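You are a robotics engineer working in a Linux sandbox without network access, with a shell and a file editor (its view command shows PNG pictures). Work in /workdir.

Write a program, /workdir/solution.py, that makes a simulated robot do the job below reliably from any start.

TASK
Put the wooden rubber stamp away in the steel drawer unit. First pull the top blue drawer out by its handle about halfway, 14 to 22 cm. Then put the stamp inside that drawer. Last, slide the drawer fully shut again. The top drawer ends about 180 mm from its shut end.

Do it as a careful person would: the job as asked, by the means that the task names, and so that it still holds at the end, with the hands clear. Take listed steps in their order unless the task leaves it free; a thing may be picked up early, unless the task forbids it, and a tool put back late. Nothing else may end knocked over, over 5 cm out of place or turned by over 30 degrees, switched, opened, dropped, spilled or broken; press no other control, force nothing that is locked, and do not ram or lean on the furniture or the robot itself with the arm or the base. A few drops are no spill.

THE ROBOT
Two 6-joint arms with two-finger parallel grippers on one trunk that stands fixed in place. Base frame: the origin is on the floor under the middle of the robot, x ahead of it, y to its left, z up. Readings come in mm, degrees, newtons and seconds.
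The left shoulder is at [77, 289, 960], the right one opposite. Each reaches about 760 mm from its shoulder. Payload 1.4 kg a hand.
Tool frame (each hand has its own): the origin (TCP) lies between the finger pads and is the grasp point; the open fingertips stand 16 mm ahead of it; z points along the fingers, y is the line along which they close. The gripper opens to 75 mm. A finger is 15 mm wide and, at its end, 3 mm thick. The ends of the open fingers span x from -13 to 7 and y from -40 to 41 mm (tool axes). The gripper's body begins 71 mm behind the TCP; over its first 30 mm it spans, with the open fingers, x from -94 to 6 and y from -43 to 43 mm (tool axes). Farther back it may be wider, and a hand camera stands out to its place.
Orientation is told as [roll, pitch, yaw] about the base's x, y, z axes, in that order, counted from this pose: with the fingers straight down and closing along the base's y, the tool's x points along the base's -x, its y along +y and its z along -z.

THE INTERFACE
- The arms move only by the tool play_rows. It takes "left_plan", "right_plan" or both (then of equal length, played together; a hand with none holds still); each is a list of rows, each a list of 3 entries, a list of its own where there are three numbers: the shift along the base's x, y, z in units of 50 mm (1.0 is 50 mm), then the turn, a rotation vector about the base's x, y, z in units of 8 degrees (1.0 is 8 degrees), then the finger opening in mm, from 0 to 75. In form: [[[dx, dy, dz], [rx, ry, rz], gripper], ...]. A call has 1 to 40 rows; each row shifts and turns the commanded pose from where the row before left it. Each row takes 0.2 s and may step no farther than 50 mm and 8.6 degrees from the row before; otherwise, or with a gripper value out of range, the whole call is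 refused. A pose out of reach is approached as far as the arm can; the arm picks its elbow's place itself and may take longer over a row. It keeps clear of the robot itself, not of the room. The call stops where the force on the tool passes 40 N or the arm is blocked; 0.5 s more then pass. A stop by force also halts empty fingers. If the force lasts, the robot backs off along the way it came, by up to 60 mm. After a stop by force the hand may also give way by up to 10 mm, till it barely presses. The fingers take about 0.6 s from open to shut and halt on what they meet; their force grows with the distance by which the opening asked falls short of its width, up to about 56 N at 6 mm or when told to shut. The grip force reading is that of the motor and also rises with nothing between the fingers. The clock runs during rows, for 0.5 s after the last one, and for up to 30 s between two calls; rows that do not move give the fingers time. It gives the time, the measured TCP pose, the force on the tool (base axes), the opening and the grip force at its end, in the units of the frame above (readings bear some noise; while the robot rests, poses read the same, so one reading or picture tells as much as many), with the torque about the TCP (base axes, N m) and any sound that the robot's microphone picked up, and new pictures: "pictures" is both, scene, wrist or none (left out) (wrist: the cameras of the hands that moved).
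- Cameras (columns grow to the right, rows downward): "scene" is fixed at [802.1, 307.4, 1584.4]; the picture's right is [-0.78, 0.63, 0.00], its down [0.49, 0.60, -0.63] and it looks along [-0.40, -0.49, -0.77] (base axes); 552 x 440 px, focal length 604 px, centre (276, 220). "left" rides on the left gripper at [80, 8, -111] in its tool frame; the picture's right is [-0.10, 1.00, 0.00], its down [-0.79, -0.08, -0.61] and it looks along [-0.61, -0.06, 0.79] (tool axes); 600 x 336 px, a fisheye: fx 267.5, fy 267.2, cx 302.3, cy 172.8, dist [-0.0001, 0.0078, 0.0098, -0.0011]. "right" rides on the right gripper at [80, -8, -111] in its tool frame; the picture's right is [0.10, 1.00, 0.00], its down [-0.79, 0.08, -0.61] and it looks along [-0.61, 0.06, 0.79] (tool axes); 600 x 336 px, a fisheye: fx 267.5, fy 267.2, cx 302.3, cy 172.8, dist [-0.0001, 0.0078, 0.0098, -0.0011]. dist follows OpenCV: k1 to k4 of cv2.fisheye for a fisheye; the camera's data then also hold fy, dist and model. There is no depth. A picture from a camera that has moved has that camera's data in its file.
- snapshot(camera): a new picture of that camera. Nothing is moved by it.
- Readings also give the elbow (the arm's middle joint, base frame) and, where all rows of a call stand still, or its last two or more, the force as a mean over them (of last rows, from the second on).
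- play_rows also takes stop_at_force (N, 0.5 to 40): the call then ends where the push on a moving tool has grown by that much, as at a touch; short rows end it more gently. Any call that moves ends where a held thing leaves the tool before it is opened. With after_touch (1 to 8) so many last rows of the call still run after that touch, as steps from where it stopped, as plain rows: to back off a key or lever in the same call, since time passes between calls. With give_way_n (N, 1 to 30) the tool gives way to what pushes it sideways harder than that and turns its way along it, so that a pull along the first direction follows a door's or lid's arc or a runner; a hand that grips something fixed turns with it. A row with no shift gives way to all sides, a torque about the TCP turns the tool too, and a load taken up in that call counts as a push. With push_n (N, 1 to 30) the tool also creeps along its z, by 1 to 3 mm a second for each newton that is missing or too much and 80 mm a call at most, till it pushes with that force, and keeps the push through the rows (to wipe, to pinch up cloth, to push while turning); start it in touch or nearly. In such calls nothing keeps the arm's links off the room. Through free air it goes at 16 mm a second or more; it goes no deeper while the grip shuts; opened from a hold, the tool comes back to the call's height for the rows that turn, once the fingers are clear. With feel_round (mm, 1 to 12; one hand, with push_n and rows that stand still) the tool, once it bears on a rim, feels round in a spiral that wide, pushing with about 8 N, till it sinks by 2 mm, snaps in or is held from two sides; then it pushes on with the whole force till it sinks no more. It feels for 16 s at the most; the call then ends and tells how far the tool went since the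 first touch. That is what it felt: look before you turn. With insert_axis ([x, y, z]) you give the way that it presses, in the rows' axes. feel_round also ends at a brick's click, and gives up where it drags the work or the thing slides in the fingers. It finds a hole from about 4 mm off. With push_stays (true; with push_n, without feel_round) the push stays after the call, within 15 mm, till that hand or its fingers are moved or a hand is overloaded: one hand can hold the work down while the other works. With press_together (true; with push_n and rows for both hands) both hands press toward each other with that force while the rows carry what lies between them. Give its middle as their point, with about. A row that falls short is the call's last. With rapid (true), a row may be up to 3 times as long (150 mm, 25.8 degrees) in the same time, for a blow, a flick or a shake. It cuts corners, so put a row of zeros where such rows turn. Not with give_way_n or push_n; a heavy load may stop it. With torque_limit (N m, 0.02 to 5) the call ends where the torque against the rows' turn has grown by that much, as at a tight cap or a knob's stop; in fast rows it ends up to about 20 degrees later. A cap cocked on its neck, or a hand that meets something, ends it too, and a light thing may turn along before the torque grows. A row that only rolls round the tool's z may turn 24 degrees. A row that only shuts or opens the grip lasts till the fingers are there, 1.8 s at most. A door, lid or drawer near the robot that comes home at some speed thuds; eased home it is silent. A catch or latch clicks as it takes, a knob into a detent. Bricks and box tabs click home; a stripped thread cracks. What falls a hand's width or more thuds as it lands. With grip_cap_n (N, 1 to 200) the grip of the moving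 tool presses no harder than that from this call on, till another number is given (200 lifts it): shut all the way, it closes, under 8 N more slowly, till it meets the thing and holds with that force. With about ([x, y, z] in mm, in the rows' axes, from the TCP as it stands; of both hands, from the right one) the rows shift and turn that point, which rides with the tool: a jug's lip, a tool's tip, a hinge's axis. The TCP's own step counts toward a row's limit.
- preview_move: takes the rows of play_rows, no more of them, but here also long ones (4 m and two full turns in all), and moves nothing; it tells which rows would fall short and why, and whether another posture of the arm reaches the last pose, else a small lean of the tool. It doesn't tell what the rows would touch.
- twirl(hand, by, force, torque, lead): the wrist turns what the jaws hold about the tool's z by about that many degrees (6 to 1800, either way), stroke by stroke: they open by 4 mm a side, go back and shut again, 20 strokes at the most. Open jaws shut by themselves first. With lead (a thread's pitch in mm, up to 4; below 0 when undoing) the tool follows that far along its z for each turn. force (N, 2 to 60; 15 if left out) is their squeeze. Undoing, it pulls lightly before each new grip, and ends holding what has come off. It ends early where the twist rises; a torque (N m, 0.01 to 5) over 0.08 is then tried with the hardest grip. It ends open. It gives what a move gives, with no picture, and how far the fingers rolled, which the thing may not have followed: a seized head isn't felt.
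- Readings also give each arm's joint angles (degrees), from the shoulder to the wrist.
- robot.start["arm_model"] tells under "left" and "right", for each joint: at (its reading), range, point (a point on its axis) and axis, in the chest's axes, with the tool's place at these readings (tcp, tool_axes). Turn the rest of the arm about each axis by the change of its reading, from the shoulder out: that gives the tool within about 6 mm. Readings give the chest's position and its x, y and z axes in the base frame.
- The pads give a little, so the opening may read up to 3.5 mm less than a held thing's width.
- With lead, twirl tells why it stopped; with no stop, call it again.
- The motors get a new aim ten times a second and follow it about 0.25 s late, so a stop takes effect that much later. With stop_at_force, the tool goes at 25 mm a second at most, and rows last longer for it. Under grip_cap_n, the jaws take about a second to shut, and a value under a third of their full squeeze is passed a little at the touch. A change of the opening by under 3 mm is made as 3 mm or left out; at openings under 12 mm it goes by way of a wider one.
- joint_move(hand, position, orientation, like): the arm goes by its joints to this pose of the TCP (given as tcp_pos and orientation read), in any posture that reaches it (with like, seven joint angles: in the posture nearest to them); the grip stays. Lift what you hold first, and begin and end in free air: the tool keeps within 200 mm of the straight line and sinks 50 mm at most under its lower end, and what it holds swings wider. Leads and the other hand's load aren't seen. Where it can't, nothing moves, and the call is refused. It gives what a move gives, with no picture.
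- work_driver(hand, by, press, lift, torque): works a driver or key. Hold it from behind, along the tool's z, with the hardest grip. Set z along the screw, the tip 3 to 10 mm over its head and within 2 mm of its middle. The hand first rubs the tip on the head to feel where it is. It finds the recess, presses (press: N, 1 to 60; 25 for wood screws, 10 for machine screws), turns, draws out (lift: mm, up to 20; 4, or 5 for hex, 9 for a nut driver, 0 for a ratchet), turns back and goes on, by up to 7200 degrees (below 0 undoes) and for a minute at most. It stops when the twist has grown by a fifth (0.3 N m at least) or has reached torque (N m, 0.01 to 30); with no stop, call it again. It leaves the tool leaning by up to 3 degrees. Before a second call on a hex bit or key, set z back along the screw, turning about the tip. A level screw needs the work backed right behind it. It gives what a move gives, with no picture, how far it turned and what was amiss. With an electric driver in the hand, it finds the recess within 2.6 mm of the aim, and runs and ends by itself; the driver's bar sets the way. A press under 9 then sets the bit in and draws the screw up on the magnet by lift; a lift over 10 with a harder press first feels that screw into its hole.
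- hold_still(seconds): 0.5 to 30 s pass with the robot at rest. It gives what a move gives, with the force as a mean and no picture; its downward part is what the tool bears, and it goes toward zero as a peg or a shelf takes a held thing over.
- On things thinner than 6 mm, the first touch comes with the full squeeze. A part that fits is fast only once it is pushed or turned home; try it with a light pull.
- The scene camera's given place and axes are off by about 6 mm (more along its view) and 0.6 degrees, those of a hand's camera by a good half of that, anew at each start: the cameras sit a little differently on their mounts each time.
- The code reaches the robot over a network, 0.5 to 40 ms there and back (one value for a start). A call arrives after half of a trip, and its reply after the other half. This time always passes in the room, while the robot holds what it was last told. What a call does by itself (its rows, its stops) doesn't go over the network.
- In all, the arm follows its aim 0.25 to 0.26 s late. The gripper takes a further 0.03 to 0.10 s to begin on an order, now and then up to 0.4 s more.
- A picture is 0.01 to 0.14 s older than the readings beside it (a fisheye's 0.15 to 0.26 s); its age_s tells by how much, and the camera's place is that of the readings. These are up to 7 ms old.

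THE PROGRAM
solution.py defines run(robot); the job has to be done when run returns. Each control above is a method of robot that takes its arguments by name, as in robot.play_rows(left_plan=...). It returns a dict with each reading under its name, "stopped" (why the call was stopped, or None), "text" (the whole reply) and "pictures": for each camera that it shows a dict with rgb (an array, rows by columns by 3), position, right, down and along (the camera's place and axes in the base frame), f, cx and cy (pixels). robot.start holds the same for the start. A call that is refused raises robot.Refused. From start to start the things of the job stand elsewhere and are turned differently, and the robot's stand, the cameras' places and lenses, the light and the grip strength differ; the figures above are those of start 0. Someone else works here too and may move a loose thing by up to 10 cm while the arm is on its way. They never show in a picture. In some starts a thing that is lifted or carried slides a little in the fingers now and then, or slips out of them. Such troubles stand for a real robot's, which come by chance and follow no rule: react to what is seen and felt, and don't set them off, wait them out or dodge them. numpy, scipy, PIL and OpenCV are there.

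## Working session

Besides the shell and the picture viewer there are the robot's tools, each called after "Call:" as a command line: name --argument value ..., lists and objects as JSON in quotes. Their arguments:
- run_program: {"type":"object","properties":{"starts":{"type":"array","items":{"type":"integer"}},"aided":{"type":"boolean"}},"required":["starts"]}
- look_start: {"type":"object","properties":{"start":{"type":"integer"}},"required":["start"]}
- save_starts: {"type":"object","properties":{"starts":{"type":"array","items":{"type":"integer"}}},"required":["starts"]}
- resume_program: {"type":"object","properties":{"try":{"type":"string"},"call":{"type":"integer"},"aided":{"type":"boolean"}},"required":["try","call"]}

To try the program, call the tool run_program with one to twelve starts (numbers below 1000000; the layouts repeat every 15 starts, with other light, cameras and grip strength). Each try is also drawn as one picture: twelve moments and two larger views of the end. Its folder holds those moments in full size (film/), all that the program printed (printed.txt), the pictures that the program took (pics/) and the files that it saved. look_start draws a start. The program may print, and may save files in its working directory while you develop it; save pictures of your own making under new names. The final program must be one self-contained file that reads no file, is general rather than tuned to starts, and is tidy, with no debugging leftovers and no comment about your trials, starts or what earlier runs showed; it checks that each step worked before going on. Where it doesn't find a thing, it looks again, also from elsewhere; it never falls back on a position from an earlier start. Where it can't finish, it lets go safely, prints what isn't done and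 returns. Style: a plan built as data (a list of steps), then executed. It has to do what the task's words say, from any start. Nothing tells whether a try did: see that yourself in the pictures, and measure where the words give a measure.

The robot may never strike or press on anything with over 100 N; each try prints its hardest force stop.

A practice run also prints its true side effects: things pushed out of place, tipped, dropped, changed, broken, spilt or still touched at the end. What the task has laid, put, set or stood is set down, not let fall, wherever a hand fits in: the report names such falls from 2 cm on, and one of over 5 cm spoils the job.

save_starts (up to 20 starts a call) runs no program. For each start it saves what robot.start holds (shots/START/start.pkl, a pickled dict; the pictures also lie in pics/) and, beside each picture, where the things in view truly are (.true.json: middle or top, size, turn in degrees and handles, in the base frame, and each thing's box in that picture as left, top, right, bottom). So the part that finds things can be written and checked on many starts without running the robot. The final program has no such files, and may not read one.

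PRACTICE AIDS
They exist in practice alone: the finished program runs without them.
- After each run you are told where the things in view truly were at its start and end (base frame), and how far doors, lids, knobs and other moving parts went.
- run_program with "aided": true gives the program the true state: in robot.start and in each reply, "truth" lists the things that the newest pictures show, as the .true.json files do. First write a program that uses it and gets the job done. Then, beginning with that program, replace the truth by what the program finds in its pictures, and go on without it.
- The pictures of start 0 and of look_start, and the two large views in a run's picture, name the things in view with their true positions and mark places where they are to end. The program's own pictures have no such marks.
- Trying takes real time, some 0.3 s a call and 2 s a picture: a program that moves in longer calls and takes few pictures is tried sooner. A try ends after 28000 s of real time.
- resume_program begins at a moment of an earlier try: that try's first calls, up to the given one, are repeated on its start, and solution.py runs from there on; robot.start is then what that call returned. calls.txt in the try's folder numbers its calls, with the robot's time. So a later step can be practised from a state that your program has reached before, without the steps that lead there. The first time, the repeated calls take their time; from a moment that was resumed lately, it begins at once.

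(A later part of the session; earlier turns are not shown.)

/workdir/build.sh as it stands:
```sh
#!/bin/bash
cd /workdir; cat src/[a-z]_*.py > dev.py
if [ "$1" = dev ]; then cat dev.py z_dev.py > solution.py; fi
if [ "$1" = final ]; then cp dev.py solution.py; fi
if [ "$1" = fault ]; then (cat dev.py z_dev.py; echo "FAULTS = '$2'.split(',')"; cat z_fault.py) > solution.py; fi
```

Call:
run_program --starts '[6,18,450002,300051,430018,9,510014,530016]' --aided true

```text
start 6: the program ran to its end; ended at 197 s after 110 calls; force stops 0; side effects: none; picture: runs/030_start6/film.png
truly, at the start (base frame, mm): top drawer middle [567.0, 80.0, 593.0], slid to 0.0 (shut 0.0, open 360.0); rubber stamp middle [491.0, -40.0, 784.0], turned 155.0 degrees; spray bottle trigger middle [693.0, 255.0, 970.0], turned to -0.0 degrees (shut 0.0, open 20.0); spray bottle middle [729.0, 255.0, 880.0], turned 0.0 degrees; red reject tray middle [720.0, 80.0, 780.0], turned -90.0 degrees
truly, at the end (base frame, mm): top drawer middle [567.0, 80.0, 593.0], slid to -0.0 (shut 0.0, open 360.0); spray bottle trigger middle [693.0, 255.0, 970.0], turned to -0.0 degrees (shut 0.0, open 20.0)
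truly, parts that move: top drawer slides from 0 (shut) to 360 (open) mm: 0 at the start, 0 to 164 on the way, -0 at the end; spray bottle trigger turns from 0 (shut) to 20 (open) degrees: -0 at the start, -0 to -0 on the way, -0 at the end; middle drawer slides from 0 (shut) to 360 (open) mm: 0 at the start, 0 to 0 on the way, 0 at the end
The stamp is in the top drawer, and the drawer is shut.

start 18: the program ran to its end; ended at 164 s after 89 calls; force stops 0; side effects: none; picture: runs/030_start18/film.png
truly, at the start (base frame, mm): top drawer middle [528.0, -203.0, 593.0], slid to 0.0 (shut 0.0, open 360.0); rubber stamp middle [456.0, -364.0, 784.0], turned 73.0 degrees; red reject tray middle [612.0, -477.0, 780.0], turned -135.0 degrees; spray bottle trigger middle [717.0, -334.0, 970.0], turned to -0.0 degrees (shut 0.0, open 20.0)
truly, at the end (base frame, mm): top drawer middle [528.0, -203.0, 593.0], slid to -0.0 (shut 0.0, open 360.0); rubber stamp middle [414.0, -253.0, 584.0], turned 132.0 degrees; red reject tray middle [612.0, -477.0, 780.0], turned -135.0 degrees; spray bottle trigger middle [717.0, -334.0, 970.0], turned to -0.0 degrees (shut 0.0, open 20.0)
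truly, parts that move: top drawer slides from 0 (shut) to 360 (open) mm: 0 at the start, 0 to 182.4 on the way, -0 at the end; spray bottle trigger turns from 0 (shut) to 20 (open) degrees: -0 at the start, -0 to -0 on the way, -0 at the end; middle drawer slides from 0 (shut) to 360 (open) mm: 0 at the start, 0 to 0 on the way, 0 at the end
The stamp is in the top drawer, and the drawer is shut.

start 450002: the program ran to its end; ended at 161 s after 87 calls; force stops 0; side effects: none; picture: runs/030_start450002/film.png
truly, at the start (base frame, mm): top drawer middle [556.0, 104.0, 593.0], slid to 0.0 (shut 0.0, open 360.0); rubber stamp middle [622.0, 197.0, 784.0], turned -60.0 degrees; kitchen scale tare button middle [416.0, 480.0, 769.0], slid to -0.0 (shut 0.0, open 2.0); spray bottle trigger middle [623.0, 418.0, 970.0], turned to -0.0 degrees (shut 0.0, open 20.0); spray bottle middle [649.0, 444.0, 880.0], turned 45.0 degrees; kitchen scale middle [438.0, 580.0, 759.0], turned -45.0 degrees
truly, at the end (base frame, mm): top drawer middle [556.0, 104.0, 593.0], slid to -0.0 (shut 0.0, open 360.0); kitchen scale tare button middle [416.0, 480.0, 769.0], slid to -0.0 (shut 0.0, open 2.0); kitchen scale middle [438.0, 580.0, 759.0], turned -45.0 degrees; spray bottle trigger middle [623.0, 418.0, 970.0], turned to -0.0 degrees (shut 0.0, open 20.0); ink pad middle [322.0, 710.0, 758.0], turned -45.0 degrees; spray bottle middle [649.0, 444.0, 880.0], turned 45.0 degrees; belt stop button middle [568.0, 723.0, 813.0], slid to -0.0 (shut 0.0, open 4.0); belt speed dial middle [621.0, 686.0, 819.0], turned to 0.0 degrees (shut 0.0, open 180.0)
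truly, parts that move: top drawer slides from 0 (shut) to 360 (open) mm: 0 at the start, 0 to 180 on the way, -0 at the end; kitchen scale tare button slides from 0 (shut) to 2 (open) mm: -0 at the start, -0 to -0 on the way, -0 at the end; spray bottle trigger turns from 0 (shut) to 20 (open) degrees: -0 at the start, -0 to -0 on the way, -0 at the end; belt stop button slides from 0 (shut) to 4 (open) mm: -0 at the start, -0 to -0 on the way, -0 at the end; belt start button slides from 0 (shut) to 4 (open) mm: -0 at the start, -0 to -0 on the way, -0 at the end; belt speed dial turns from 0 (shut) to 180 (open) degrees: 0 at the start, 0 to 0 on the way, 0 at the end; middle drawer slides from 0 (shut) to 360 (open) mm: 0 at the start, 0 to 0 on the way, 0 at the end
The stamp is in the top drawer, and the drawer is shut.

start 300051: the program ran to its end; ended at 186 s after 111 calls; force stops 0; side effects: none; picture: runs/030_start300051/film.png
truly, at the start (base frame, mm): top drawer middle [567.0, 80.0, 593.0], slid to 0.0 (shut 0.0, open 360.0); rubber stamp middle [491.0, -40.0, 784.0], turned 155.0 degrees; spray bottle trigger middle [693.0, 255.0, 970.0], turned to -0.0 degrees (shut 0.0, open 20.0); spray bottle middle [729.0, 255.0, 880.0], turned 0.0 degrees; red reject tray middle [720.0, 80.0, 780.0], turned -90.0 degrees
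truly, at the end (base frame, mm): top drawer middle [567.0, 80.0, 593.0], slid to -0.0 (shut 0.0, open 360.0); spray bottle trigger middle [693.0, 255.0, 970.0], turned to -0.0 degrees (shut 0.0, open 20.0)
truly, parts that move: top drawer slides from 0 (shut) to 360 (open) mm: 0 at the start, 0 to 163.1 on the way, -0 at the end; spray bottle trigger turns from 0 (shut) to 20 (open) degrees: -0 at the start, -0 to -0 on the way, -0 at the end; middle drawer slides from 0 (shut) to 360 (open) mm: 0 at the start, 0 to 0 on the way, 0 at the end
The stamp is in the top drawer, and the drawer is shut.

start 430018: the program ran to its end; ended at 184 s after 106 calls; force stops 0; side effects: none; picture: runs/030_start430018/film.png
truly, at the start (base frame, mm): top drawer middle [617.0, -70.0, 593.0], slid to 0.0 (shut 0.0, open 360.0); rubber stamp middle [621.0, -100.0, 784.0], turned -95.0 degrees
truly, at the end (base frame, mm): top drawer middle [617.0, -70.0, 593.0], slid to -0.0 (shut 0.0, open 360.0)
truly, parts that move: top drawer slides from 0 (shut) to 360 (open) mm: 0 at the start, 0 to 181.7 on the way, -0 at the end; middle drawer slides from 0 (shut) to 360 (open) mm: 0 at the start, 0 to 0 on the way, 0 at the end; spray bottle trigger turns from 0 (shut) to 20 (open) degrees: -0 at the start, -0 to -0 on the way, -0 at the end; kitchen scale tare button slides from 0 (shut) to 2 (open) mm: -0 at the start, -0 to -0 on the way, -0 at the end
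The stamp is in the top drawer, and the drawer is shut.

start 9: the program ran to its end; ended at 164 s after 83 calls; force stops 0; side effects: none; picture: runs/030_start9/film.png
truly, at the start (base frame, mm): top drawer middle [563.0, -97.0, 593.0], slid to 0.0 (shut 0.0, open 360.0); rubber stamp middle [586.0, -229.0, 784.0], turned 77.0 degrees
truly, at the end (base frame, mm): top drawer middle [563.0, -97.0, 593.0], slid to -0.0 (shut 0.0, open 360.0); rubber stamp middle [444.0, -158.0, 584.0], turned 134.0 degrees; red reject tray middle [654.0, -364.0, 780.0], turned -135.0 degrees
truly, parts that move: top drawer slides from 0 (shut) to 360 (open) mm: 0 at the start, 0 to 181.6 on the way, -0 at the end; middle drawer slides from 0 (shut) to 360 (open) mm: 0 at the start, 0 to 0 on the way, 0 at the end; spray bottle trigger turns from 0 (shut) to 20 (open) degrees: -0 at the start, -0 to -0 on the way, -0 at the end
The stamp is in the top drawer, and the drawer is shut.

start 510014: the program ran to its end; ended at 153 s after 83 calls; force stops 0; side effects: none; picture: runs/030_start510014/film.png
truly, at the start (base frame, mm): top drawer middle [563.0, -167.0, 593.0], slid to 0.0 (shut 0.0, open 360.0); rubber stamp middle [634.0, -151.0, 784.0], turned 86.0 degrees; red reject tray middle [723.0, -327.0, 780.0], turned -135.0 degrees
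truly, at the end (base frame, mm): top drawer middle [563.0, -167.0, 593.0], slid to -0.0 (shut 0.0, open 360.0); rubber stamp middle [460.0, -206.0, 584.0], turned 110.0 degrees
truly, parts that move: top drawer slides from 0 (shut) to 360 (open) mm: 0 at the start, 0 to 182.3 on the way, -0 at the end; middle drawer slides from 0 (shut) to 360 (open) mm: 0 at the start, 0 to 0 on the way, 0 at the end; spray bottle trigger turns from 0 (shut) to 20 (open) degrees: -0 at the start, -0 to -0 on the way, -0 at the end
The stamp is in the top drawer, and the drawer is shut.

start 530016: the program ran to its end; ended at 187 s after 109 calls; force stops 0; side effects: none; picture: runs/030_start530016/film.png
truly, at the start (base frame, mm): top drawer middle [567.0, 80.0, 593.0], slid to 0.0 (shut 0.0, open 360.0); rubber stamp middle [491.0, -40.0, 784.0], turned 155.0 degrees; spray bottle trigger middle [693.0, 255.0, 970.0], turned to -0.0 degrees (shut 0.0, open 20.0); spray bottle middle [730.0, 255.0, 880.0], turned 0.0 degrees; red reject tray middle [720.0, 80.0, 780.0], turned -90.0 degrees
truly, at the end (base frame, mm): top drawer middle [567.0, 80.0, 593.0], slid to -0.0 (shut 0.0, open 360.0); spray bottle trigger middle [693.0, 255.0, 970.0], turned to -0.0 degrees (shut 0.0, open 20.0)
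truly, parts that move: top drawer slides from 0 (shut) to 360 (open) mm: 0 at the start, 0 to 161.2 on the way, -0 at the end; spray bottle trigger turns from 0 (shut) to 20 (open) degrees: -0 at the start, -0 to -0 on the way, -0 at the end; middle drawer slides from 0 (shut) to 360 (open) mm: 0 at the start, 0 to 0 on the way, 0 at the end
The stamp is in the top drawer, and the drawer is shut.
```

```bash
cd /workdir && grep -c -E "leant|thud" runs/030*/trace.txt; for f in runs/030*/trace.txt; do echo $f; grep -E "FOLLOW" $f | head -3 | cut -c1-140; grep -E "leant|thud" $f | cut -c1-250; done
```

```text
runs/030_start18/trace.txt:0
runs/030_start300051/trace.txt:0
runs/030_start430018/trace.txt:0
runs/030_start450002/trace.txt:0
runs/030_start510014/trace.txt:0
runs/030_start530016/trace.txt:0
runs/030_start6/trace.txt:1
runs/030_start9/trace.txt:0
runs/030_start18/trace.txt
  FOLLOW [-241.   165.7  776.9] ov 0.95 in tool [-6.7 -1.6 -3.8] tilt 0.7 true [-242.5  164.8  784. ] 0.1s
  FOLLOW [-243.4  163.7  811.3] ov 0.97 in tool [-6.1  0.3 -4.4] tilt 0.9 true [-244.   163.3  821. ] 0.0s
  FOLLOW [ 36.8 117.7 812. ] ov 0.95 in tool [-6.3  0.3 -4.1] tilt 1.4 true [ 36.8 116.  820. ] 0.0s
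runs/030_start300051/trace.txt
  FOLLOW [-102.7  120.5  780.9] ov 0.96 in tool [-3.6 -3.5 -7.6] tilt 1.4 true [-104.  120.  784.] 0.0s
  FOLLOW [-102.7  120.5  812.5] ov 0.97 in tool [-2.  -0.3 -2.8] tilt 1.4 true [-104.  120.  816.] 0.0s
  FOLLOW [ 19.3 126.1 808. ] ov 0.97 in tool [-2.  -0.7 -2.3] tilt 2.2 true [ 19. 126. 811.] 0.0s
runs/030_start430018/trace.txt
  FOLLOW [-182.4   34.8  781. ] ov 0.85 in tool [-5.1  0.2 -2.2] tilt 1.4 true [-184.   30.  784.] 0.0s
  FOLLOW [-182.4   32.7  805.8] ov 0.88 in tool [-5.   1.4 -3. ] tilt 0.4 true [-181.   29.  810.] 0.0s
  FOLLOW [  39.  -128.4  799.9] ov 0.87 in tool [-5.   1.3 -2.5] tilt 1.6 true [  39. -122.  806.] 0.0s
runs/030_start450002/trace.txt
  FOLLOW [-294.2  -17.5  779.9] ov 0.89 in tool [ 0.7  1.2 -3.6] tilt 0.7 true [-292.   -19.1  784. ] 0.1s
  FOLLOW [-295.3  -15.1  811.4] ov 0.91 in tool [-1.6 -1.5 -1.5] tilt 0.5 true [-292.   -20.5  817. ] 0.0s
  FOLLOW [ 38.8 128.9 815.8] ov 0.89 in tool [-1.6 -1.5 -1.5] tilt 0.7 true [ 36.8 124.5 819. ] 0.0s
runs/030_start510014/trace.txt
  FOLLOW [-228.   -65.8  785.5] ov 0.83 in tool [-6.1  7.  -9.8] tilt 2.1 true [-218.5  -61.5  784. ] 0.1s
  FOLLOW [-225.6  -66.   814.4] ov 0.85 in tool [ 0.6  0.4 -2.3] tilt 2.4 true [-217.8  -60.8  814. ] 0.0s
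  FOLLOW [ 58.6 114.4 810. ] ov 0.89 in tool [ 0.8  0.  -2.6] tilt 0.9 true [ 56.6 114.6 809. ] 0.0s
runs/030_start530016/trace.txt
  FOLLOW [-102.8  120.5  781.3] ov 0.96 in tool [-4.9 -3.5 -6.8] tilt 1.4 true [-104.  120.  784.] 0.0s
  FOLLOW [-105.1  119.8  816.2] ov 0.96 in tool [-4.2 -2.1 -5.5] tilt 1.5 true [-105.  120.  819.] 0.0s
  FOLLOW [ 18.2 127.6 808. ] ov 0.97 in tool [-5.  -2.5 -4.7] tilt 3.1 true [ 20. 127. 811.] 0.0s
runs/030_start6/trace.txt
  FOLLOW [-102.9  120.2  781.4] ov 0.96 in tool [-5.5  2.6 -5.5] tilt 0.7 true [-104.  120.  784.] 0.0s
  FOLLOW [-102.8  121.5  810.7] ov 0.97 in tool [-6.2 -0.4 -5.3] tilt 0.8 true [-104.  121.  813.] 0.0s
  FOLLOW [ 19.9 126.2 805.9] ov 0.97 in tool [-6.6 -0.3 -4.7] tilt 1.9 true [ 20. 126. 809.] 0.0s
104 r t178.1 at [ -2.6  -1.  623.3] lag [22.3 -1.   0.6] 2.8d F [7.  5.2 4. ] w 0.0 op 0.2  ['heard: thud']
runs/030_start9/trace.txt
  FOLLOW [-294.7   79.7  788.9] ov 0.94 in tool [-4.2 -0.2 -7.2] tilt 1.5 true [-289.2   77.1  784. ] 0.0s
  FOLLOW [-295.4   77.6  816.9] ov 0.96 in tool [-4.1 -0.7 -8. ] tilt 1.1 true [-289.9   76.4  811. ] 0.0s
  FOLLOW [ 33.1 130.2 798.1] ov 0.92 in tool [-4.2  0.  -7.2] tilt 2.9 true [ 34.6 135.1 806. ] 0.0s
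```

```bash
cd /workdir && grep -B14 -A5 "thud" runs/030_start6/trace.txt | cut -c1-170; for s in 18 430018 300051 530016 450002; do echo $s; awk '/plan_push/{n=NR} {a[NR]=$0} END{for(i=n;i<=NR;i++)print a[i]}' runs/030_start$s/trace.txt | cut -c1-130 | head -12; done
```

```text
92 r t145.6 at [127.6   0.3 693.9] lag [ 3.6 -0.7  4. ] 0.4d F [2.4 4.1 2.4] w 0.0 op 95.7  
93 r t146.4 at [127.6   0.3 693.9] lag [ 3.6 -0.7  4. ] 0.4d F [2.4 3.  1.6] w 0.0 op 95.7  
  LOOK 94 True n114 s0.67 m0.70 op 92.3 true 95.7 shift [-11.1   9.2  -2.9] twist [ 2.8  0.3 -2.1] 0.8s
  plan_push ['right', 1.0, 10.0, 0.0, 0.0, 19.0, 0.0, [0.0, 632.0]] 0.0s
95 r t148.8 at [117.7  -0.7 661. ] lag [ 2.8 -0.9  5.3] 0.5d F [2.3 4.3 2.7] w 0.0 op 95.7  
96 r t149.6 at [117.7  -0.7 661.1] lag [ 2.8 -0.9  5.4] 0.5d F [1.7 4.  2.7] w 0.0 op 95.7  
  LOOK 97 True n97 s0.64 m0.73 op 90.2 true 95.7 shift [-13.6  11.3  -3.5] twist [ 3.   0.5 -2.6] 0.8s
  plan_push ['right', 1.0, 10.0, 0.0, 0.0, 19.0, 0.0, [0.0, 632.0]] 0.0s
98 r t151.9 at [108.3   0.8 625.6] lag [ 2.4 -0.5  5.3] 0.3d F [3.1 5.6 5.2] w 0.0 op 95.7  
99 r t154.3 at [ 38.   -0.8 624.5] lag [15.9 -0.8  1.8] 2.8d F [6.1 4.5 4.7] w 0.0 op 39.3  
100 r t155.8 at [ 24.3  -0.8 623.9] lag [17.2 -0.8  1.2] 2.9d F [6.7 5.3 4.5] w 0.0 op 26.2  
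101 r t161.4 at [ 17.6  -1.  624.1] lag [18.5 -1.   1.4] 2.8d F [6.2 3.6 3.3] w 0.0 op 19.7  
102 r t167.0 at [ 10.1  -1.5 623.6] lag [19.  -1.5  0.9] 2.9d F [ 3.6 -1.2  0.3] w 0.0 op 12.7  
103 r t172.6 at [  5.   -1.3 623.6] lag [21.9 -1.3  0.9] 2.8d F [6.2 3.6 3.4] w 0.0 op 7.6  
104 r t178.1 at [ -2.6  -1.  623.3] lag [22.3 -1.   0.6] 2.8d F [7.  5.2 4. ] w 0.0 op 0.2  ['heard: thud']
105 r t183.7 at [ -3.2  -0.8 623.3] lag [29.7 -0.8  0.6] 3.8d F [8.7 4.8 4.8] w 0.0 op -0.0  
106 r t185.8 at [ 19.1   4.3 619.7] lag [ 8.3  5.  -8.6] 1.6d F [-3.5 -4.4 -3.4] w 0.0 op -0.0  
107 r t187.6 at [ 47.7   6.1 661.4] lag [ 6.4  2.5 -6.6] 0.7d F [-2.6 -4.  -3.7] w 0.0 op -0.0  
108 r t188.3 at [ 47.7   6.1 661.4] lag [ 6.4  2.5 -6.6] 0.7d F [-2.2 -3.7 -3.9] w 0.0 op -0.0  
  LOOK 109 True n164 s0.73 m0.87 op -3.0 true -0.0 shift [-8.9 13.  -1.7] twist [ 2.3 -0.8 -2.4] 0.8s
18
  plan_push ['right', 1.0, 8.0, 0.0, -35.0, 19.0, 0.0, [0.0, 632.0]] 0.0s
76 r t117.0 at [198.2 -31.6 623.3] lag [ 1.4 -1.6  5.2] 0.8d F [-1.3  6.6  4.7] w 0.0 op 182.4  
77 r t117.7 at [198.2 -33.1 624.7] lag [ 0.7 -1.2  3.7] 0.7d F [-1.4  5.   2.8] w 0.0 op 182.4  
78 r t121.5 at [ 40.5 -34.8 617.4] lag [18.3  0.2 -5.3] 3.1d F [3.9 0.2 1.6] w 0.0 op 39.7  
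79 r t123.0 at [ 23.9 -35.7 617.2] lag [19.3 -0.7 -5.5] 3.1d F [ 4.5 -5.  -0.5] w 0.0 op 23.2  
80 r t128.5 at [ 17.9 -35.5 617.4] lag [21.2 -0.5 -5.3] 3.1d F [ 4.6 -1.9 -1. ] w 0.0 op 17.3  
81 r t134.1 at [  9.5 -35.2 617. ] lag [20.8 -0.2 -5.7] 3.1d F [ 3.7 -2.3 -2.2] w 0.0 op 9.1  
82 r t139.6 at [  3.4 -35.3 617. ] lag [22.7 -0.3 -5.7] 3.1d F [ 4.2 -1.  -0.4] w 0.0 op 2.8  
83 r t145.2 at [  0.3 -35.4 616.9] lag [27.6 -0.4 -5.8] 3.1d F [ 6.1 -0.7 -0.8] w 0.0 op -0.0  
84 r t150.7 at [ -0.2 -35.4 616.8] lag [35.1 -0.4 -5.9] 3.7d F [7.4 0.1 0.5] w 0.0 op -0.0  
85 r t153.0 at [ 20.1 -35.4 622.7] lag [6.3 0.1 0.9] 0.8d F [-1.3  5.   1.3] w 0.0 op -0.0  
86 r t154.8 at [ 44.8 -29.5 660.9] lag [ 3.4  5.6 -6.9] 0.6d F [-0.4  0.1 -0.6] w 0.0 op -0.0  
430018
  plan_push ['right', 1.0, 22.0, 0.0, 0.0, 19.0, 0.0, [0.0, 632.0]] 0.0s
94 r t140.4 at [116.5  -0.7 622. ] lag [-0.3 -1.9  5.1] 0.4d F [ 1.1 -0.4  2.9] w 0.0 op 104.0  
95 r t142.9 at [ 35.2   0.7 622.9] lag [13.   0.7  0.2] 2.2d F [5.4 0.1 3.7] w 0.0 op 32.0  
96 r t144.3 at [ 23.7   0.8 623.1] lag [13.7  0.8  0.4] 2.4d F [6.3 1.7 4.7] w 0.0 op 20.8  
97 r t149.8 at [ 18.3   0.7 622.8] lag [16.3  0.7  0.1] 2.6d F [6.6 1.2 3.9] w 0.0 op 15.6  
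98 r t155.3 at [ 11.2   1.  622.2] lag [17.2  1.  -0.5] 2.6d F [5.7 1.9 4.4] w 0.0 op 8.5  
99 r t160.8 at [  5.2   1.  622.1] lag [19.2  1.  -0.6] 2.8d F [6.  2.  2.9] w 0.0 op 2.6  
100 r t166.3 at [  2.6   1.2 621.1] lag [24.6  1.2 -1.6] 3.8d F [8.5 1.1 4.3] w 0.0 op -0.0  
101 r t171.9 at [  2.4   1.9 619.5] lag [32.4  1.9 -3.2] 5.0d F [10.9  1.   5.9] w 0.0 op -0.0  
102 r t174.0 at [ 24.    4.7 619.8] lag [ 7.6  2.8 -4.7] 1.1d F [-1.3 -1.4 -3.4] w 0.0 op -0.0  
103 r t175.7 at [ 51.1   4.  663.3] lag [ 5.5 -0.3 -2.6] 0.3d F [-2.4 -1.5 -3.2] w 0.0 op -0.0  
104 r t176.4 at [ 51.1   4.  663.3] lag [ 5.5 -0.3 -2.6] 0.3d F [-1.4 -1.7 -2.3] w 0.0 op -0.0  
300051
  plan_push ['right', 1.0, 10.0, 0.0, 0.0, 19.0, 0.0, [0.0, 632.0]] 0.0s
99 r t142.2 at [108.3   0.1 624.7] lag [ 1.2 -0.5  4.4] 0.4d F [2.2 4.2 2.3] w 0.0 op 96.8  
100 r t144.5 at [ 36.8  -0.4 624.1] lag [14.7 -0.4  1.3] 2.6d F [7.4 7.7 5.2] w 0.0 op 39.4  
101 r t146.0 at [ 24.1  -0.7 623.6] lag [15.8 -0.7  0.8] 2.4d F [6.5 5.6 4.4] w 0.0 op 26.8  
102 r t151.6 at [ 17.7  -1.  623.2] lag [17.4 -1.   0.4] 2.4d F [6.3 4.2 4.3] w 0.0 op 20.9  
103 r t157.1 at [ 10.7  -0.9 623. ] lag [18.4 -0.9  0.2] 2.5d F [5.5 4.  4.6] w 0.0 op 14.4  
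104 r t162.6 at [  4.5  -0.8 623. ] lag [20.2 -0.8  0.2] 2.5d F [6.6 5.5 4.3] w 0.0 op 8.2  
105 r t168.1 at [ -2.3  -1.  623. ] lag [21.4 -1.   0.2] 2.5d F [6.  3.  3.6] w 0.0 op 1.6  
106 r t173.7 at [ -4.3  -0.8 622.7] lag [27.4 -0.8 -0.1] 3.2d F [6.6 2.2 5.5] w 0.0 op -0.0  
107 r t175.8 at [ 16.9   5.5 619.7] lag [ 7.1  6.3 -8. ] 1.2d F [-3.2 -4.6 -1.9] w 0.0 op -0.0  
108 r t177.5 at [ 45.5   7.3 660.5] lag [ 5.8  2.4 -8.2] 0.7d F [-2.9 -7.2 -4.9] w 0.0 op -0.0  
109 r t178.2 at [ 45.8   7.4 660.3] lag [ 6.1  2.5 -8.4] 0.7d F [-2.  -4.3 -2.2] w 0.0 op -0.0  
530016
  plan_push ['right', 1.0, 10.0, 0.0, 0.0, 19.0, 0.0, [0.0, 632.0]] 0.0s
97 r t142.9 at [105.6  -1.  625.5] lag [ 0.9 -0.2  4. ] 0.2d F [2.5 5.3 3.3] w 0.0 op 93.9  
98 r t145.2 at [ 38.1   0.7 623.1] lag [15.9  0.7  0.4] 2.7d F [7.2 5.1 4.9] w 0.0 op 40.5  
99 r t146.7 at [ 23.4   0.5 623. ] lag [16.3  0.5  0.3] 2.4d F [5.8 6.5 4.6] w 0.0 op 26.2  
100 r t152.2 at [ 15.9   0.5 622.7] lag [16.8  0.5  0. ] 2.5d F [6.2 2.3 4.5] w 0.0 op 19.3  
101 r t157.7 at [  9.8   0.2 622.1] lag [18.7  0.2 -0.6] 2.4d F [4.8 3.6 4.2] w 0.0 op 13.4  
102 r t163.2 at [  4.2   0.1 622.4] lag [21.1  0.1 -0.3] 2.5d F [7.2 4.6 3.6] w 0.0 op 8.1  
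103 r t168.7 at [ -3.1   0.1 622.1] lag [21.8  0.1 -0.6] 2.6d F [6.9 4.  3.1] w 0.0 op 1.1  
104 r t174.2 at [ -4.3   0.6 621.8] lag [28.6  0.6 -0.9] 3.6d F [9.4 5.9 6. ] w 0.0 op -0.0  
105 r t176.3 at [ 17.5   6.1 618.5] lag [ 7.8  5.5 -8.3] 1.2d F [-2.3 -4.1 -3.3] w 0.0 op -0.0  
106 r t178.1 at [ 47.4   9.1 660.3] lag [ 6.7  3.6 -7.8] 0.6d F [ 1.1  0.7 -0.8] w 0.0 op -0.0  
107 r t178.8 at [ 48.    9.2 660.3] lag [ 7.3  3.7 -7.8] 0.7d F [-1.1 -1.8 -2.9] w 0.0 op -0.0  
450002
  plan_push ['left', -1.0, 14.0, -20.0, 0.0, 19.0, 0.0, [0.0, 632.0]] 0.0s
75 l t119.3 at [201.5   2.9 626.1] lag [2.5 2.4 5.6] 0.7d F [1.4 0.4 0.8] w 0.0 op 180.0  
76 l t120.0 at [200.    0.6 623.5] lag [3.2 2.4 4.6] 0.6d F [-2.6 -6.   3.5] w 0.0 op 180.0  
77 l t123.7 at [ 40.8   2.  617.8] lag [18.5  1.  -5.1] 2.6d F [ 4.5  4.3 -1.6] w 0.0 op 35.4  
78 l t125.2 at [ 23.1   2.2 617.4] lag [18.6  1.1 -5.5] 2.7d F [ 5.2  5.2 -2.8] w 0.0 op 18.0  
79 l t130.8 at [ 16.9   2.2 616.9] lag [20.4  1.2 -6. ] 2.8d F [ 5.1  3.  -2.3] w 0.0 op 11.5  
80 l t136.3 at [ 10.4   2.2 617. ] lag [21.9  1.2 -5.9] 2.9d F [ 5.4  4.2 -1.9] w 0.0 op 5.1  
81 l t141.8 at [  5.1   2.  616.7] lag [24.6  1.  -6.2] 3.1d F [ 5.   3.1 -1.2] w 0.0 op -0.0  
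82 l t147.4 at [  4.8   2.1 616.3] lag [32.3  1.1 -6.6] 3.7d F [ 6.9  3.4 -1.3] w 0.0 op -0.0  
83 l t149.5 at [ 22.    5.1 625. ] lag [3.2 3.  3.7] 0.8d F [-2.7 -6.4  3. ] w 0.0 op -0.0  
84 l t151.3 at [ 43.6 -13.3 657.3] lag [ 2.5 -1.8 -7.8] 0.6d F [ 0.8  3.7 -3.2] w 0.0 op -0.0  
85 l t152.0 at [ 43.6 -13.3 657.2] lag [ 2.5 -1.8 -7.9] 0.6d F [ 1.1  4.5 -3.3] w 0.0 op -0.0  
```

```bash
cd /workdir && ./build.sh fault slip_over
```

```text
(no output)
```

Call:
run_program --starts '[0,2,3,5,6,9,11,13]' --aided true

```text
start 0: the program ran to its end; ended at 540 s after 303 calls; force stops 0; side effects: none; picture: runs/031_start0/film.png
truly, at the start (base frame, mm): top drawer middle [528.0, -203.0, 593.0], slid to 0.0 (shut 0.0, open 360.0); rubber stamp middle [583.0, -106.0, 784.0], turned -62.0 degrees
truly, at the end (base frame, mm): top drawer middle [401.0, -75.0, 593.0], slid to 180.2 (shut 0.0, open 360.0); rubber stamp middle [424.0, -326.0, 567.0], turned 130.0 degrees; top drawer top [452.0, -127.0, 545.0], turned -135.0 degrees; red reject tray middle [678.0, -411.0, 780.0], turned -135.0 degrees
truly, parts that move: top drawer slides from 0 (shut) to 360 (open) mm: 0 at the start, 0 to 180.2 on the way, 180.2 at the end; middle drawer slides from 0 (shut) to 360 (open) mm: 0 at the start, 0 to 0 on the way, 0 at the end; spray bottle trigger turns from 0 (shut) to 20 (open) degrees: -0 at the start, -0 to -0 on the way, -0 at the end; kitchen scale tare button slides from 0 (shut) to 2 (open) mm: -0 at the start, -0 to -0 on the way, -0 at the end
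fault: slip_over
put the stamp in the drawer: the stamp slipped from the fingers
put the stamp in the drawer: the stamp isn't seen on the unit or in its drawer
put the stamp in the drawer: the stamp isn't seen on the unit or in its drawer
put the stamp in the drawer: the stamp isn't seen on the unit or in its drawer
put the stamp in the drawer: the stamp isn't seen on the unit or in its drawer
put the stamp in the drawer: the stamp isn't seen on the unit or in its drawer
put the stamp in the drawer: the stamp isn't seen on the unit or in its drawer
put the stamp in the drawer: the stamp isn't seen on the unit or in its drawer
put the stamp in the drawer: the stamp isn't seen on the unit or in its drawer
put the stamp in the drawer: the stamp isn't seen on the unit or in its drawer
put the stamp in the drawer: the stamp isn't seen on the unit or in its drawer
Not done: put the stamp in the drawer; slide the drawer shut.

start 2: the program ran to its end; ended at 163 s after 77 calls; force stops 0; side effects: stamp was dropped, not set down; rubber stamp was let fall 23 cm into its place; picture: runs/031_start2/film.png
truly, at the start (base frame, mm): top drawer middle [556.0, 104.0, 593.0], slid to 0.0 (shut 0.0, open 360.0); rubber stamp middle [621.0, 198.0, 784.0], turned -60.0 degrees; spray bottle trigger middle [623.0, 418.0, 970.0], turned to -0.0 degrees (shut 0.0, open 20.0); kitchen scale tare button middle [416.0, 480.0, 769.0], slid to -0.0 (shut 0.0, open 2.0); spray bottle middle [649.0, 444.0, 880.0], turned 45.0 degrees
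truly, at the end (base frame, mm): top drawer middle [556.0, 104.0, 593.0], slid to -0.0 (shut 0.0, open 360.0); rubber stamp middle [544.0, -21.0, 567.0], turned -54.0 degrees; spray bottle trigger middle [623.0, 418.0, 970.0], turned to -0.0 degrees (shut 0.0, open 20.0); kitchen scale middle [438.0, 580.0, 759.0], turned -45.0 degrees; ink pad middle [321.0, 711.0, 758.0], turned -45.0 degrees; spray bottle middle [649.0, 444.0, 880.0], turned 45.0 degrees; belt stop button middle [568.0, 724.0, 813.0], slid to -0.0 (shut 0.0, open 4.0); belt start button middle [528.0, 763.0, 813.0], slid to -0.0 (shut 0.0, open 4.0)
truly, parts that move: top drawer slides from 0 (shut) to 360 (open) mm: 0 at the start, 0 to 181.1 on the way, -0 at the end; spray bottle trigger turns from 0 (shut) to 20 (open) degrees: -0 at the start, -0 to -0 on the way, -0 at the end; kitchen scale tare button slides from 0 (shut) to 2 (open) mm: -0 at the start, -0 to -0 on the way, -0 at the end; belt stop button slides from 0 (shut) to 4 (open) mm: -0 at the start, -0 to -0 on the way, -0 at the end; belt start button slides from 0 (shut) to 4 (open) mm: -0 at the start, -0 to -0 on the way, -0 at the end; belt speed dial turns from 0 (shut) to 180 (open) degrees: 0 at the start, 0 to 0 on the way, 0 at the end; middle drawer slides from 0 (shut) to 360 (open) mm: 0 at the start, 0 to 0 on the way, 0 at the end
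fault: slip_over
put the stamp in the drawer: the stamp slipped from the fingers
put the stamp in the drawer: neither hand can take the stamp to the drawer
The stamp is in the top drawer, and the drawer is shut.

start 3: the program ran to its end; ended at 511 s after 302 calls; force stops 0; side effects: none; picture: runs/031_start3/film.png
truly, at the start (base frame, mm): top drawer middle [528.0, -203.0, 593.0], slid to 0.0 (shut 0.0, open 360.0); rubber stamp middle [456.0, -364.0, 784.0], turned 73.0 degrees; red reject tray middle [612.0, -477.0, 780.0], turned -135.0 degrees; spray bottle trigger middle [717.0, -334.0, 970.0], turned to -0.0 degrees (shut 0.0, open 20.0)
truly, at the end (base frame, mm): top drawer middle [400.0, -75.0, 593.0], slid to 181.3 (shut 0.0, open 360.0); rubber stamp middle [601.0, -210.0, 561.0], turned -93.0 degrees; top drawer top [452.0, -126.0, 545.0], turned -135.0 degrees; red reject tray middle [612.0, -477.0, 780.0], turned -135.0 degrees; spray bottle trigger middle [717.0, -334.0, 970.0], turned to -0.0 degrees (shut 0.0, open 20.0)
truly, parts that move: top drawer slides from 0 (shut) to 360 (open) mm: 0 at the start, 0 to 181.3 on the way, 181.3 at the end; spray bottle trigger turns from 0 (shut) to 20 (open) degrees: -0 at the start, -0 to -0 on the way, -0 at the end; middle drawer slides from 0 (shut) to 360 (open) mm: 0 at the start, 0 to 0 on the way, 0 at the end; kitchen scale tare button slides from 0 (shut) to 2 (open) mm: -0 at the start, -0 to -0 on the way, -0 at the end
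fault: slip_over
put the stamp in the drawer: the stamp slipped from the fingers
put the stamp in the drawer: the stamp isn't seen on the unit or in its drawer
put the stamp in the drawer: the stamp isn't seen on the unit or in its drawer
put the stamp in the drawer: the stamp isn't seen on the unit or in its drawer
put the stamp in the drawer: the stamp isn't seen on the unit or in its drawer
put the stamp in the drawer: the stamp isn't seen on the unit or in its drawer
put the stamp in the drawer: the stamp isn't seen on the unit or in its drawer
put the stamp in the drawer: the stamp isn't seen on the unit or in its drawer
put the stamp in the drawer: the stamp isn't seen on the unit or in its drawer
put the stamp in the drawer: the stamp isn't seen on the unit or in its drawer
put the stamp in the drawer: the stamp isn't seen on the unit or in its drawer
Not done: put the stamp in the drawer; slide the drawer shut.

start 5: the program ran to its end; ended at 160 s after 83 calls; force stops 0; side effects: none; picture: runs/031_start5/film.png
truly, at the start (base frame, mm): top drawer middle [528.0, -61.0, 593.0], slid to 0.0 (shut 0.0, open 360.0); rubber stamp middle [501.0, -57.0, 784.0], turned 165.0 degrees; red reject tray middle [684.0, -217.0, 780.0], turned -135.0 degrees
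truly, at the end (base frame, mm): top drawer middle [528.0, -61.0, 593.0], slid to -0.0 (shut 0.0, open 360.0)
truly, parts that move: top drawer slides from 0 (shut) to 360 (open) mm: 0 at the start, 0 to 181.2 on the way, -0 at the end; middle drawer slides from 0 (shut) to 360 (open) mm: 0 at the start, 0 to 0 on the way, 0 at the end; spray bottle trigger turns from 0 (shut) to 20 (open) degrees: -0 at the start, -0 to -0 on the way, -0 at the end; kitchen scale tare button slides from 0 (shut) to 2 (open) mm: -0 at the start, -0 to -0 on the way, -0 at the end
fault: slip_over
put the stamp in the drawer: the stamp slipped from the fingers
put the stamp in the drawer: neither hand can take the stamp to the drawer
The stamp is in the top drawer, and the drawer is shut.

start 6: the program ran to its end; ended at 440 s after 313 calls; force stops 0; side effects: none; picture: runs/031_start6/film.png
truly, at the start (base frame, mm): top drawer middle [567.0, 80.0, 593.0], slid to 0.0 (shut 0.0, open 360.0); rubber stamp middle [491.0, -40.0, 784.0], turned 155.0 degrees; spray bottle trigger middle [693.0, 255.0, 970.0], turned to -0.0 degrees (shut 0.0, open 20.0); spray bottle middle [729.0, 255.0, 880.0], turned 0.0 degrees; red reject tray middle [720.0, 80.0, 780.0], turned -90.0 degrees
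truly, at the end (base frame, mm): top drawer middle [403.0, 80.0, 593.0], slid to 163.4 (shut 0.0, open 360.0); top drawer top [477.0, 80.0, 545.0], turned -90.0 degrees; spray bottle trigger middle [693.0, 255.0, 970.0], turned to -0.0 degrees (shut 0.0, open 20.0)
truly, parts that move: top drawer slides from 0 (shut) to 360 (open) mm: 0 at the start, 0 to 163.4 on the way, 163.4 at the end; spray bottle trigger turns from 0 (shut) to 20 (open) degrees: -0 at the start, -0 to -0 on the way, -0 at the end; middle drawer slides from 0 (shut) to 360 (open) mm: 0 at the start, 0 to 0 on the way, 0 at the end; kitchen scale tare button slides from 0 (shut) to 2 (open) mm: -0 at the start, -0 to -0 on the way, -0 at the end
fault: slip_over
put the stamp in the drawer: the stamp slipped from the fingers
put the stamp in the drawer: the stamp isn't seen on the unit or in its drawer
put the stamp in the drawer: the stamp isn't seen on the unit or in its drawer
put the stamp in the drawer: the stamp isn't seen on the unit or in its drawer
put the stamp in the drawer: the stamp isn't seen on the unit or in its drawer
put the stamp in the drawer: the stamp isn't seen on the unit or in its drawer
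put the stamp in the drawer: the stamp isn't seen on the unit or in its drawer
put the stamp in the drawer: the stamp isn't seen on the unit or in its drawer
put the stamp in the drawer: the stamp isn't seen on the unit or in its drawer
put the stamp in the drawer: the stamp isn't seen on the unit or in its drawer
put the stamp in the drawer: the stamp isn't seen on the unit or in its drawer
Not done: put the stamp in the drawer; slide the drawer shut.

start 9: the program ran to its end; ended at 196 s after 99 calls; force stops 0; side effects: stamp was dropped, not set down; rubber stamp was let fall 23 cm into its place; picture: runs/031_start9/film.png
truly, at the start (base frame, mm): top drawer middle [563.0, -97.0, 593.0], slid to 0.0 (shut 0.0, open 360.0); rubber stamp middle [586.0, -229.0, 784.0], turned 77.0 degrees
truly, at the end (base frame, mm): top drawer middle [563.0, -97.0, 593.0], slid to -0.0 (shut 0.0, open 360.0); rubber stamp middle [564.0, 3.0, 563.0], turned 107.0 degrees; red reject tray middle [654.0, -364.0, 780.0], turned -135.0 degrees
truly, parts that move: top drawer slides from 0 (shut) to 360 (open) mm: 0 at the start, 0 to 182.8 on the way, -0 at the end; middle drawer slides from 0 (shut) to 360 (open) mm: 0 at the start, 0 to 0 on the way, 0 at the end; spray bottle trigger turns from 0 (shut) to 20 (open) degrees: -0 at the start, -0 to -0 on the way, -0 at the end; kitchen scale tare button slides from 0 (shut) to 2 (open) mm: -0 at the start, -0 to -0 on the way, -0 at the end
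fault: slip_over
put the stamp in the drawer: the stamp slipped from the fingers
put the stamp in the drawer: the right hand didn't get there (it fell short)
The stamp is in the top drawer, and the drawer is shut.

start 11: the program ran to its end; ended at 157 s after 78 calls; force stops 0; side effects: stamp was dropped, not set down; rubber stamp was let fall 25 cm into its place; picture: runs/031_start11/film.png
truly, at the start (base frame, mm): top drawer middle [280.0, -467.0, 593.0], slid to 0.0 (shut 0.0, open 360.0); rubber stamp middle [282.0, -448.0, 784.0], turned -4.0 degrees; spray bottle trigger middle [455.0, -612.0, 970.0], turned to -0.0 degrees (shut 0.0, open 20.0); red reject tray middle [280.0, -638.0, 780.0], turned -180.0 degrees; spray bottle middle [455.0, -648.0, 880.0], turned -90.0 degrees
truly, at the end (base frame, mm): top drawer middle [280.0, -467.0, 593.0], slid to -0.0 (shut 0.0, open 360.0); rubber stamp middle [318.0, -387.0, 561.0], turned 37.0 degrees; spray bottle trigger middle [455.0, -612.0, 970.0], turned to -0.0 degrees (shut 0.0, open 20.0); spray bottle middle [455.0, -648.0, 880.0], turned -90.0 degrees; red reject tray middle [280.0, -638.0, 780.0], turned -180.0 degrees
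truly, parts that move: top drawer slides from 0 (shut) to 360 (open) mm: 0 at the start, 0 to 184 on the way, -0 at the end; spray bottle trigger turns from 0 (shut) to 20 (open) degrees: -0 at the start, -0 to -0 on the way, -0 at the end; middle drawer slides from 0 (shut) to 360 (open) mm: 0 at the start, 0 to 0 on the way, 0 at the end; kitchen scale tare button slides from 0 (shut) to 2 (open) mm: -0 at the start, -0 to -0 on the way, -0 at the end
fault: slip_over
put the stamp in the drawer: the stamp slipped from the fingers
put the stamp in the drawer: neither hand can take the stamp to the drawer
The stamp is in the top drawer, and the drawer is shut.

start 13: the program ran to its end; ended at 173 s after 97 calls; force stops 0; side effects: stamp was dropped, not set down; rubber stamp was let fall 19 cm into its place; picture: runs/031_start13/film.png
truly, at the start (base frame, mm): top drawer middle [617.0, -70.0, 593.0], slid to 0.0 (shut 0.0, open 360.0); rubber stamp middle [621.0, -100.0, 784.0], turned -95.0 degrees
truly, at the end (base frame, mm): top drawer middle [617.0, -70.0, 593.0], slid to -0.0 (shut 0.0, open 360.0); rubber stamp middle [606.0, -185.0, 561.0], turned -114.0 degrees
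truly, parts that move: top drawer slides from 0 (shut) to 360 (open) mm: 0 at the start, 0 to 180.8 on the way, -0 at the end; middle drawer slides from 0 (shut) to 360 (open) mm: 0 at the start, 0 to 0 on the way, 0 at the end; spray bottle trigger turns from 0 (shut) to 20 (open) degrees: -0 at the start, -0 to -0 on the way, -0 at the end; kitchen scale tare button slides from 0 (shut) to 2 (open) mm: -0 at the start, -0 to -0 on the way, -0 at the end
fault: slip_over
put the stamp in the drawer: the stamp slipped from the fingers
put the stamp in the drawer: neither hand can take the stamp to the drawer
The stamp is in the top drawer, and the drawer is shut.
```

```bash
cd /workdir && awk '/FAULT/{p=1} /plan_push/{p=0} p' runs/031_start9/trace.txt | grep -v route | cut -c1-200;  for s in 5 2 11 13; do echo == $s;  awk '/FAULT/{p=1} /plan_push/{p=0} p' runs/031_start$s/trace.txt | grep -E "STAMP|PRINT" | cut -c1-200; done
```

```text
  FAULT slip_over
46 r t88.3 at [ 43.6 125.2 825. ] lag [-0.5  4.1 -3.6] 0.9d F [-0.9 -2.6 -0.9] w 0.0 op 182.5  
  LOOK 47 True n25 s0.42 m0.15 op 180.8 true 182.5 shift [-11.5  -1.6  -2.7] twist [1.6 1.2 0.3] 1.3s
PRINT put the stamp in the drawer: the stamp slipped from the fingers
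48 r t90.3 at [ 38.1 129.2 818.4] lag [ 0.2  1.2 -1.3] 0.1d F [-0.1 -3.6 -0.4] w 0.0 op 182.5  
  plan_view ['right', (array([ 21.6, 147.7, 840. ]), 'z', [0.0, 0.0, -1.0], 'x', [-0.17, 0.98, 0.0])] 0.0s
49 r t92.1 at [ 24.3 150.4 841.6] lag [2.7 2.7 1.6] 0.3d F [-0.   5.4  0.6] w 0.0 op 182.5  
50 r t92.8 at [ 24.2 150.3 841.7] lag [2.6 2.6 1.7] 0.4d F [ 0.9  4.6 -1. ] w 0.0 op 182.5  
  LOOK 51 True n69 s0.71 m0.96 op 181.6 true 182.5 shift [-7.8  1.8 -0.8] twist [1.2 1.2 1.1] 0.6s
  STAMP scene None true [ 72.1 -69.3 564. ] 0.3s
  plan_view ['right', (array([-173.4,   47.6,  880. ]), 'z', [-0.04, -0.25, -0.97], 'x', [0.17, 0.95, -0.26])] 0.0s
53 r t98.3 at [-171.3   47.4  884.6] lag [ 2.1 -0.2  4.6] 0.7d F [ 4.1  7.9 -1.1] w 0.0 op 182.5  
54 r t99.0 at [-171.5   47.5  884.6] lag [ 1.9 -0.1  4.6] 0.7d F [ 3.4  5.9 -1.1] w 0.0 op 182.5  
  LOOK 55 True n58 s0.71 m0.88 op 181.6 true 182.5 shift [-0.8  1.2 -1.6] twist [1.5 0.3 0.3] 0.9s
  STAMP right None true [ 72.1 -69.3 564. ] 0.4s
  plan_view ['right', (array([-198.5,   95.1,  930. ]), 'z', [0.04, -0.25, -0.97], 'x', [-0.17, 0.95, -0.26])] 0.0s
56 r t102.1 at [-198.3   93.9  922.6] lag [ 0.2 -1.2 -7.4] 0.4d F [ 1.  -0.  -0.7] w 0.0 op 182.5  
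57 r t102.8 at [-198.2   94.   922.7] lag [ 0.3 -1.1 -7.3] 0.4d F [-2.5 -3.9  0.3] w 0.0 op 182.5  
  LOOK 58 True n88 s0.80 m0.87 op 181.6 true 182.5 shift [-1.8  1.6  0. ] twist [2.  0.  0.8] 0.5s
  STAMP right None true [ 72.1 -69.3 564. ] 0.0s
  plan_view ['right', (array([ 30.7,  98.5, 840. ]), 'z', [0.0, 0.0, -1.0], 'x', [-0.17, 0.98, 0.0])] 0.0s
59 r t105.9 at [ 29.7 100.2 835.5] lag [-1.   1.7 -4.5] 0.7d F [-0.4 -5.6  0.4] w 0.0 op 182.5  
60 r t106.6 at [ 29.7 100.3 835.4] lag [-1.   1.8 -4.6] 0.8d F [ 0.1 -4.8 -0.5] w 0.0 op 182.5  
  LOOK 61 True n68 s0.68 m0.90 op 181.6 true 182.5 shift [-5.   4.3 -4.1] twist [1.2 1.6 0.7] 1.0s
  STAMP right None true [ 72.1 -69.3 564. ] 0.0s
  plan_view ['right', (array([ 89.7,  96.4, 840. ]), 'z', [0.0, 0.0, -1.0], 'x', [0.77, 0.64, 0.0])] 0.0s
62 r t110.4 at [ 88.4  97.7 835.4] lag [-1.3  1.3 -4.6] 0.6d F [-0.3 -9.  -1. ] w 0.0 op 182.5  
63 r t111.1 at [ 88.7  98.  835.3] lag [-1.1  1.6 -4.7] 0.6d F [-0.2 -5.3 -1. ] w 0.0 op 182.5  
  LOOK 64 True n99 s0.65 m0.70 op 181.6 true 182.5 shift [-12.5  10.  -21.2] twist [1.  1.8 0.7] 0.9s
  STAMP right (array([ 61.7, -62.6, 560.3]), 'on its side', True, 0.69, 1.0) true [ 72.1 -69.3 564. ] 0.3s
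  plan_pick ['right', ('z', [0.12, -0.41, -0.9], 'x', [0.39, 0.86, -0.34])] 0.1s
65 r t114.7 at [ 82.1 -29.2 798.9] lag [1.5 3.1 3.9] 0.4d F [-0.1  3.   1.1] w 0.0 op 182.5  
66 r t115.8 at [ 82.7 -31.9 798.9] lag [2.2 0.3 3.9] 0.5d F [ 0.9 -0.5  0.8] w 50.3 op 182.5  
67 r t116.5 at [ 82.7 -31.9 798.9] lag [2.2 0.3 3.9] 0.5d F [ 0.6 -1.1  1. ] w 50.3 op 182.5  
  LOOK 68 True n76 s0.85 m0.65 op 181.6 true 182.5 shift [-8.8  5.1 -3.5] twist [1.8 1.7 0.6] 1.0s
  STAMP right (array([ 59.3, -78.1, 560.2]), 'on its side', True, 0.71, 0.62) true [ 72.1 -69.3 564. ] 0.4s
69 r t120.8 at [ 77.2 -48.9 682.9] lag [1.2 2.4 3.9] 0.4d F [0.5 6.1 1.8] w 50.3 op 182.5  
70 r t121.7 at [ 77.3 -49.8 683.3] lag [1.3 1.5 4.3] 0.2d F [ 1.8 -2.2  0.3] w 50.3 op 182.5  
  LOOK 71 True n32 s0.87 m0.82 op 181.6 true 182.5 shift [-14.2   5.1  -0.3] twist [2.1 0.3 0.5] 1.2s
  STAMP right (array([ 56. , -80.8, 563. ]), 'on its side', True, 0.72, 1.0) true [ 72.1 -69.3 564. ] 0.4s
72 r t125.0 at [ 73.4 -49.8 640.4] lag [-1.3  1.5  5.1] 0.4d F [0.2 4.9 3. ] w 50.3 op 182.5  
73 r t125.8 at [ 73.4 -49.9 640.5] lag [-1.2  1.4  5.2] 0.4d F [-0.5  5.4  2.6] w 50.3 op 182.5  
  LOOK 74 False n0 s0.00 m0.00 op 181.6 true 182.5 shift [-14.2   5.1  -0.3] twist [2.1 0.3 0.5] 0.1s
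  STAMP right (array([ 60. , -77.9, 560.2]), 'on its side', True, 0.74, 1.0) true [ 72.1 -69.3 564. ] 0.4s
75 r t128.4 at [ 76.5 -53.  572. ] lag [-3.6 -6.6 16.5] 0.5d F [-1.6 12.   8.6] w 50.3 op 182.8  
76 r t129.3 at [ 76.9 -52.8 571.5] lag [ -5.1 -17.4  26.3] 1.9d F [-2.3  8.3 11.9] w 50.3 op 182.8  
PRINT put the stamp in the drawer: the right hand didn't get there (it fell short)
77 r t131.1 at [ 75.5 -54.3 573.2] lag [-1.4 -1.5  1.7] 0.3d F [-0.6  2.3  1.8] w 50.3 op 182.8  
78 r t135.1 at [ 76.  -50.1 793.1] lag [  0.4   4.2 -11.9] 1.2d F [-0.5  6.  -2. ] w 50.3 op 182.8  
79 r t135.8 at [ 75.7 -50.1 793.6] lag [  0.2   4.2 -11.4] 1.2d F [-0.6  1.1 -2.1] w 50.3 op 182.8  
  LOOK 80 True n69 s0.82 m0.57 op 181.6 true 182.8 shift [-11.9   4.1  -3.7] twist [1.6 1.2 0.5] 0.7s
  STAMP right (array([ 59.5, -80.1, 560.2]), 'on its side', True, 0.68, 0.49) true [ 72.8 -70.  564. ] 0.5s
== 5
PRINT put the stamp in the drawer: the stamp slipped from the fingers
  STAMP scene (array([ 81.2,  29.6, 576.6]), 'on its end', True, 0.58, 1.0) true [ 94.8  35.4 567. ] 0.6s
  STAMP right None true [ 94.8  35.4 567. ] 0.4s
  STAMP right None true [ 94.8  35.4 567. ] 0.0s
  STAMP right (array([ 94. ,  14.6, 576.5]), 'on its end', True, 0.7, 0.76) true [ 94.8  35.4 567. ] 0.6s
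PRINT put the stamp in the drawer: neither hand can take the stamp to the drawer
  STAMP right (array([ 93.4,  13.9, 576.9]), 'on its end', True, 0.73, 0.76) true [ 94.8  35.4 567. ] 1.4s
== 2
PRINT put the stamp in the drawer: the stamp slipped from the fingers
  STAMP scene None true [ 98.3  79.9 567. ] 0.0s
  STAMP left (array([ 88.9,  79.8, 576.5]), 'on its end', True, 0.76, 1.0) true [ 98.3  79.9 567. ] 0.7s
  STAMP left (array([ 90.4,  84.1, 575.3]), 'on its end', True, 0.82, 0.74) true [ 98.3  79.9 567. ] 0.3s
PRINT put the stamp in the drawer: neither hand can take the stamp to the drawer
  STAMP left (array([ 88.9,  85. , 576.5]), 'on its end', True, 0.82, 0.76) true [ 98.3  79.9 567. ] 0.3s
== 11
PRINT put the stamp in the drawer: the stamp slipped from the fingers
  STAMP scene None true [ 84. -38. 561.] 0.4s
  STAMP right None true [ 84. -38. 561.] 0.0s
  STAMP right None true [ 84. -38. 561.] 0.4s
  STAMP right (array([ 77.8, -57.2, 561.6]), 'on its side', True, 0.75, 1.0) true [ 84. -38. 561.] 0.4s
PRINT put the stamp in the drawer: neither hand can take the stamp to the drawer
  STAMP right (array([ 78.1, -57.6, 560.1]), 'on its side', True, 0.76, 1.0) true [ 84. -38. 561.] 0.6s
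== 13
PRINT put the stamp in the drawer: the stamp slipped from the fingers
  STAMP scene None true [ 12. 115. 561.] 0.0s
  STAMP right None true [ 12. 115. 561.] 0.0s
  STAMP right None true [ 12. 115. 561.] 0.0s
  STAMP right (array([  4.9, 105.3, 559.1]), 'on its side', True, 0.76, 1.0) true [ 12. 115. 561.] 1.0s
PRINT put the stamp in the drawer: neither hand can take the stamp to the drawer
  STAMP right (array([  4.1, 105.9, 558. ]), 'on its side', True, 0.77, 1.0) true [ 12. 115. 561.] 0.9s
```

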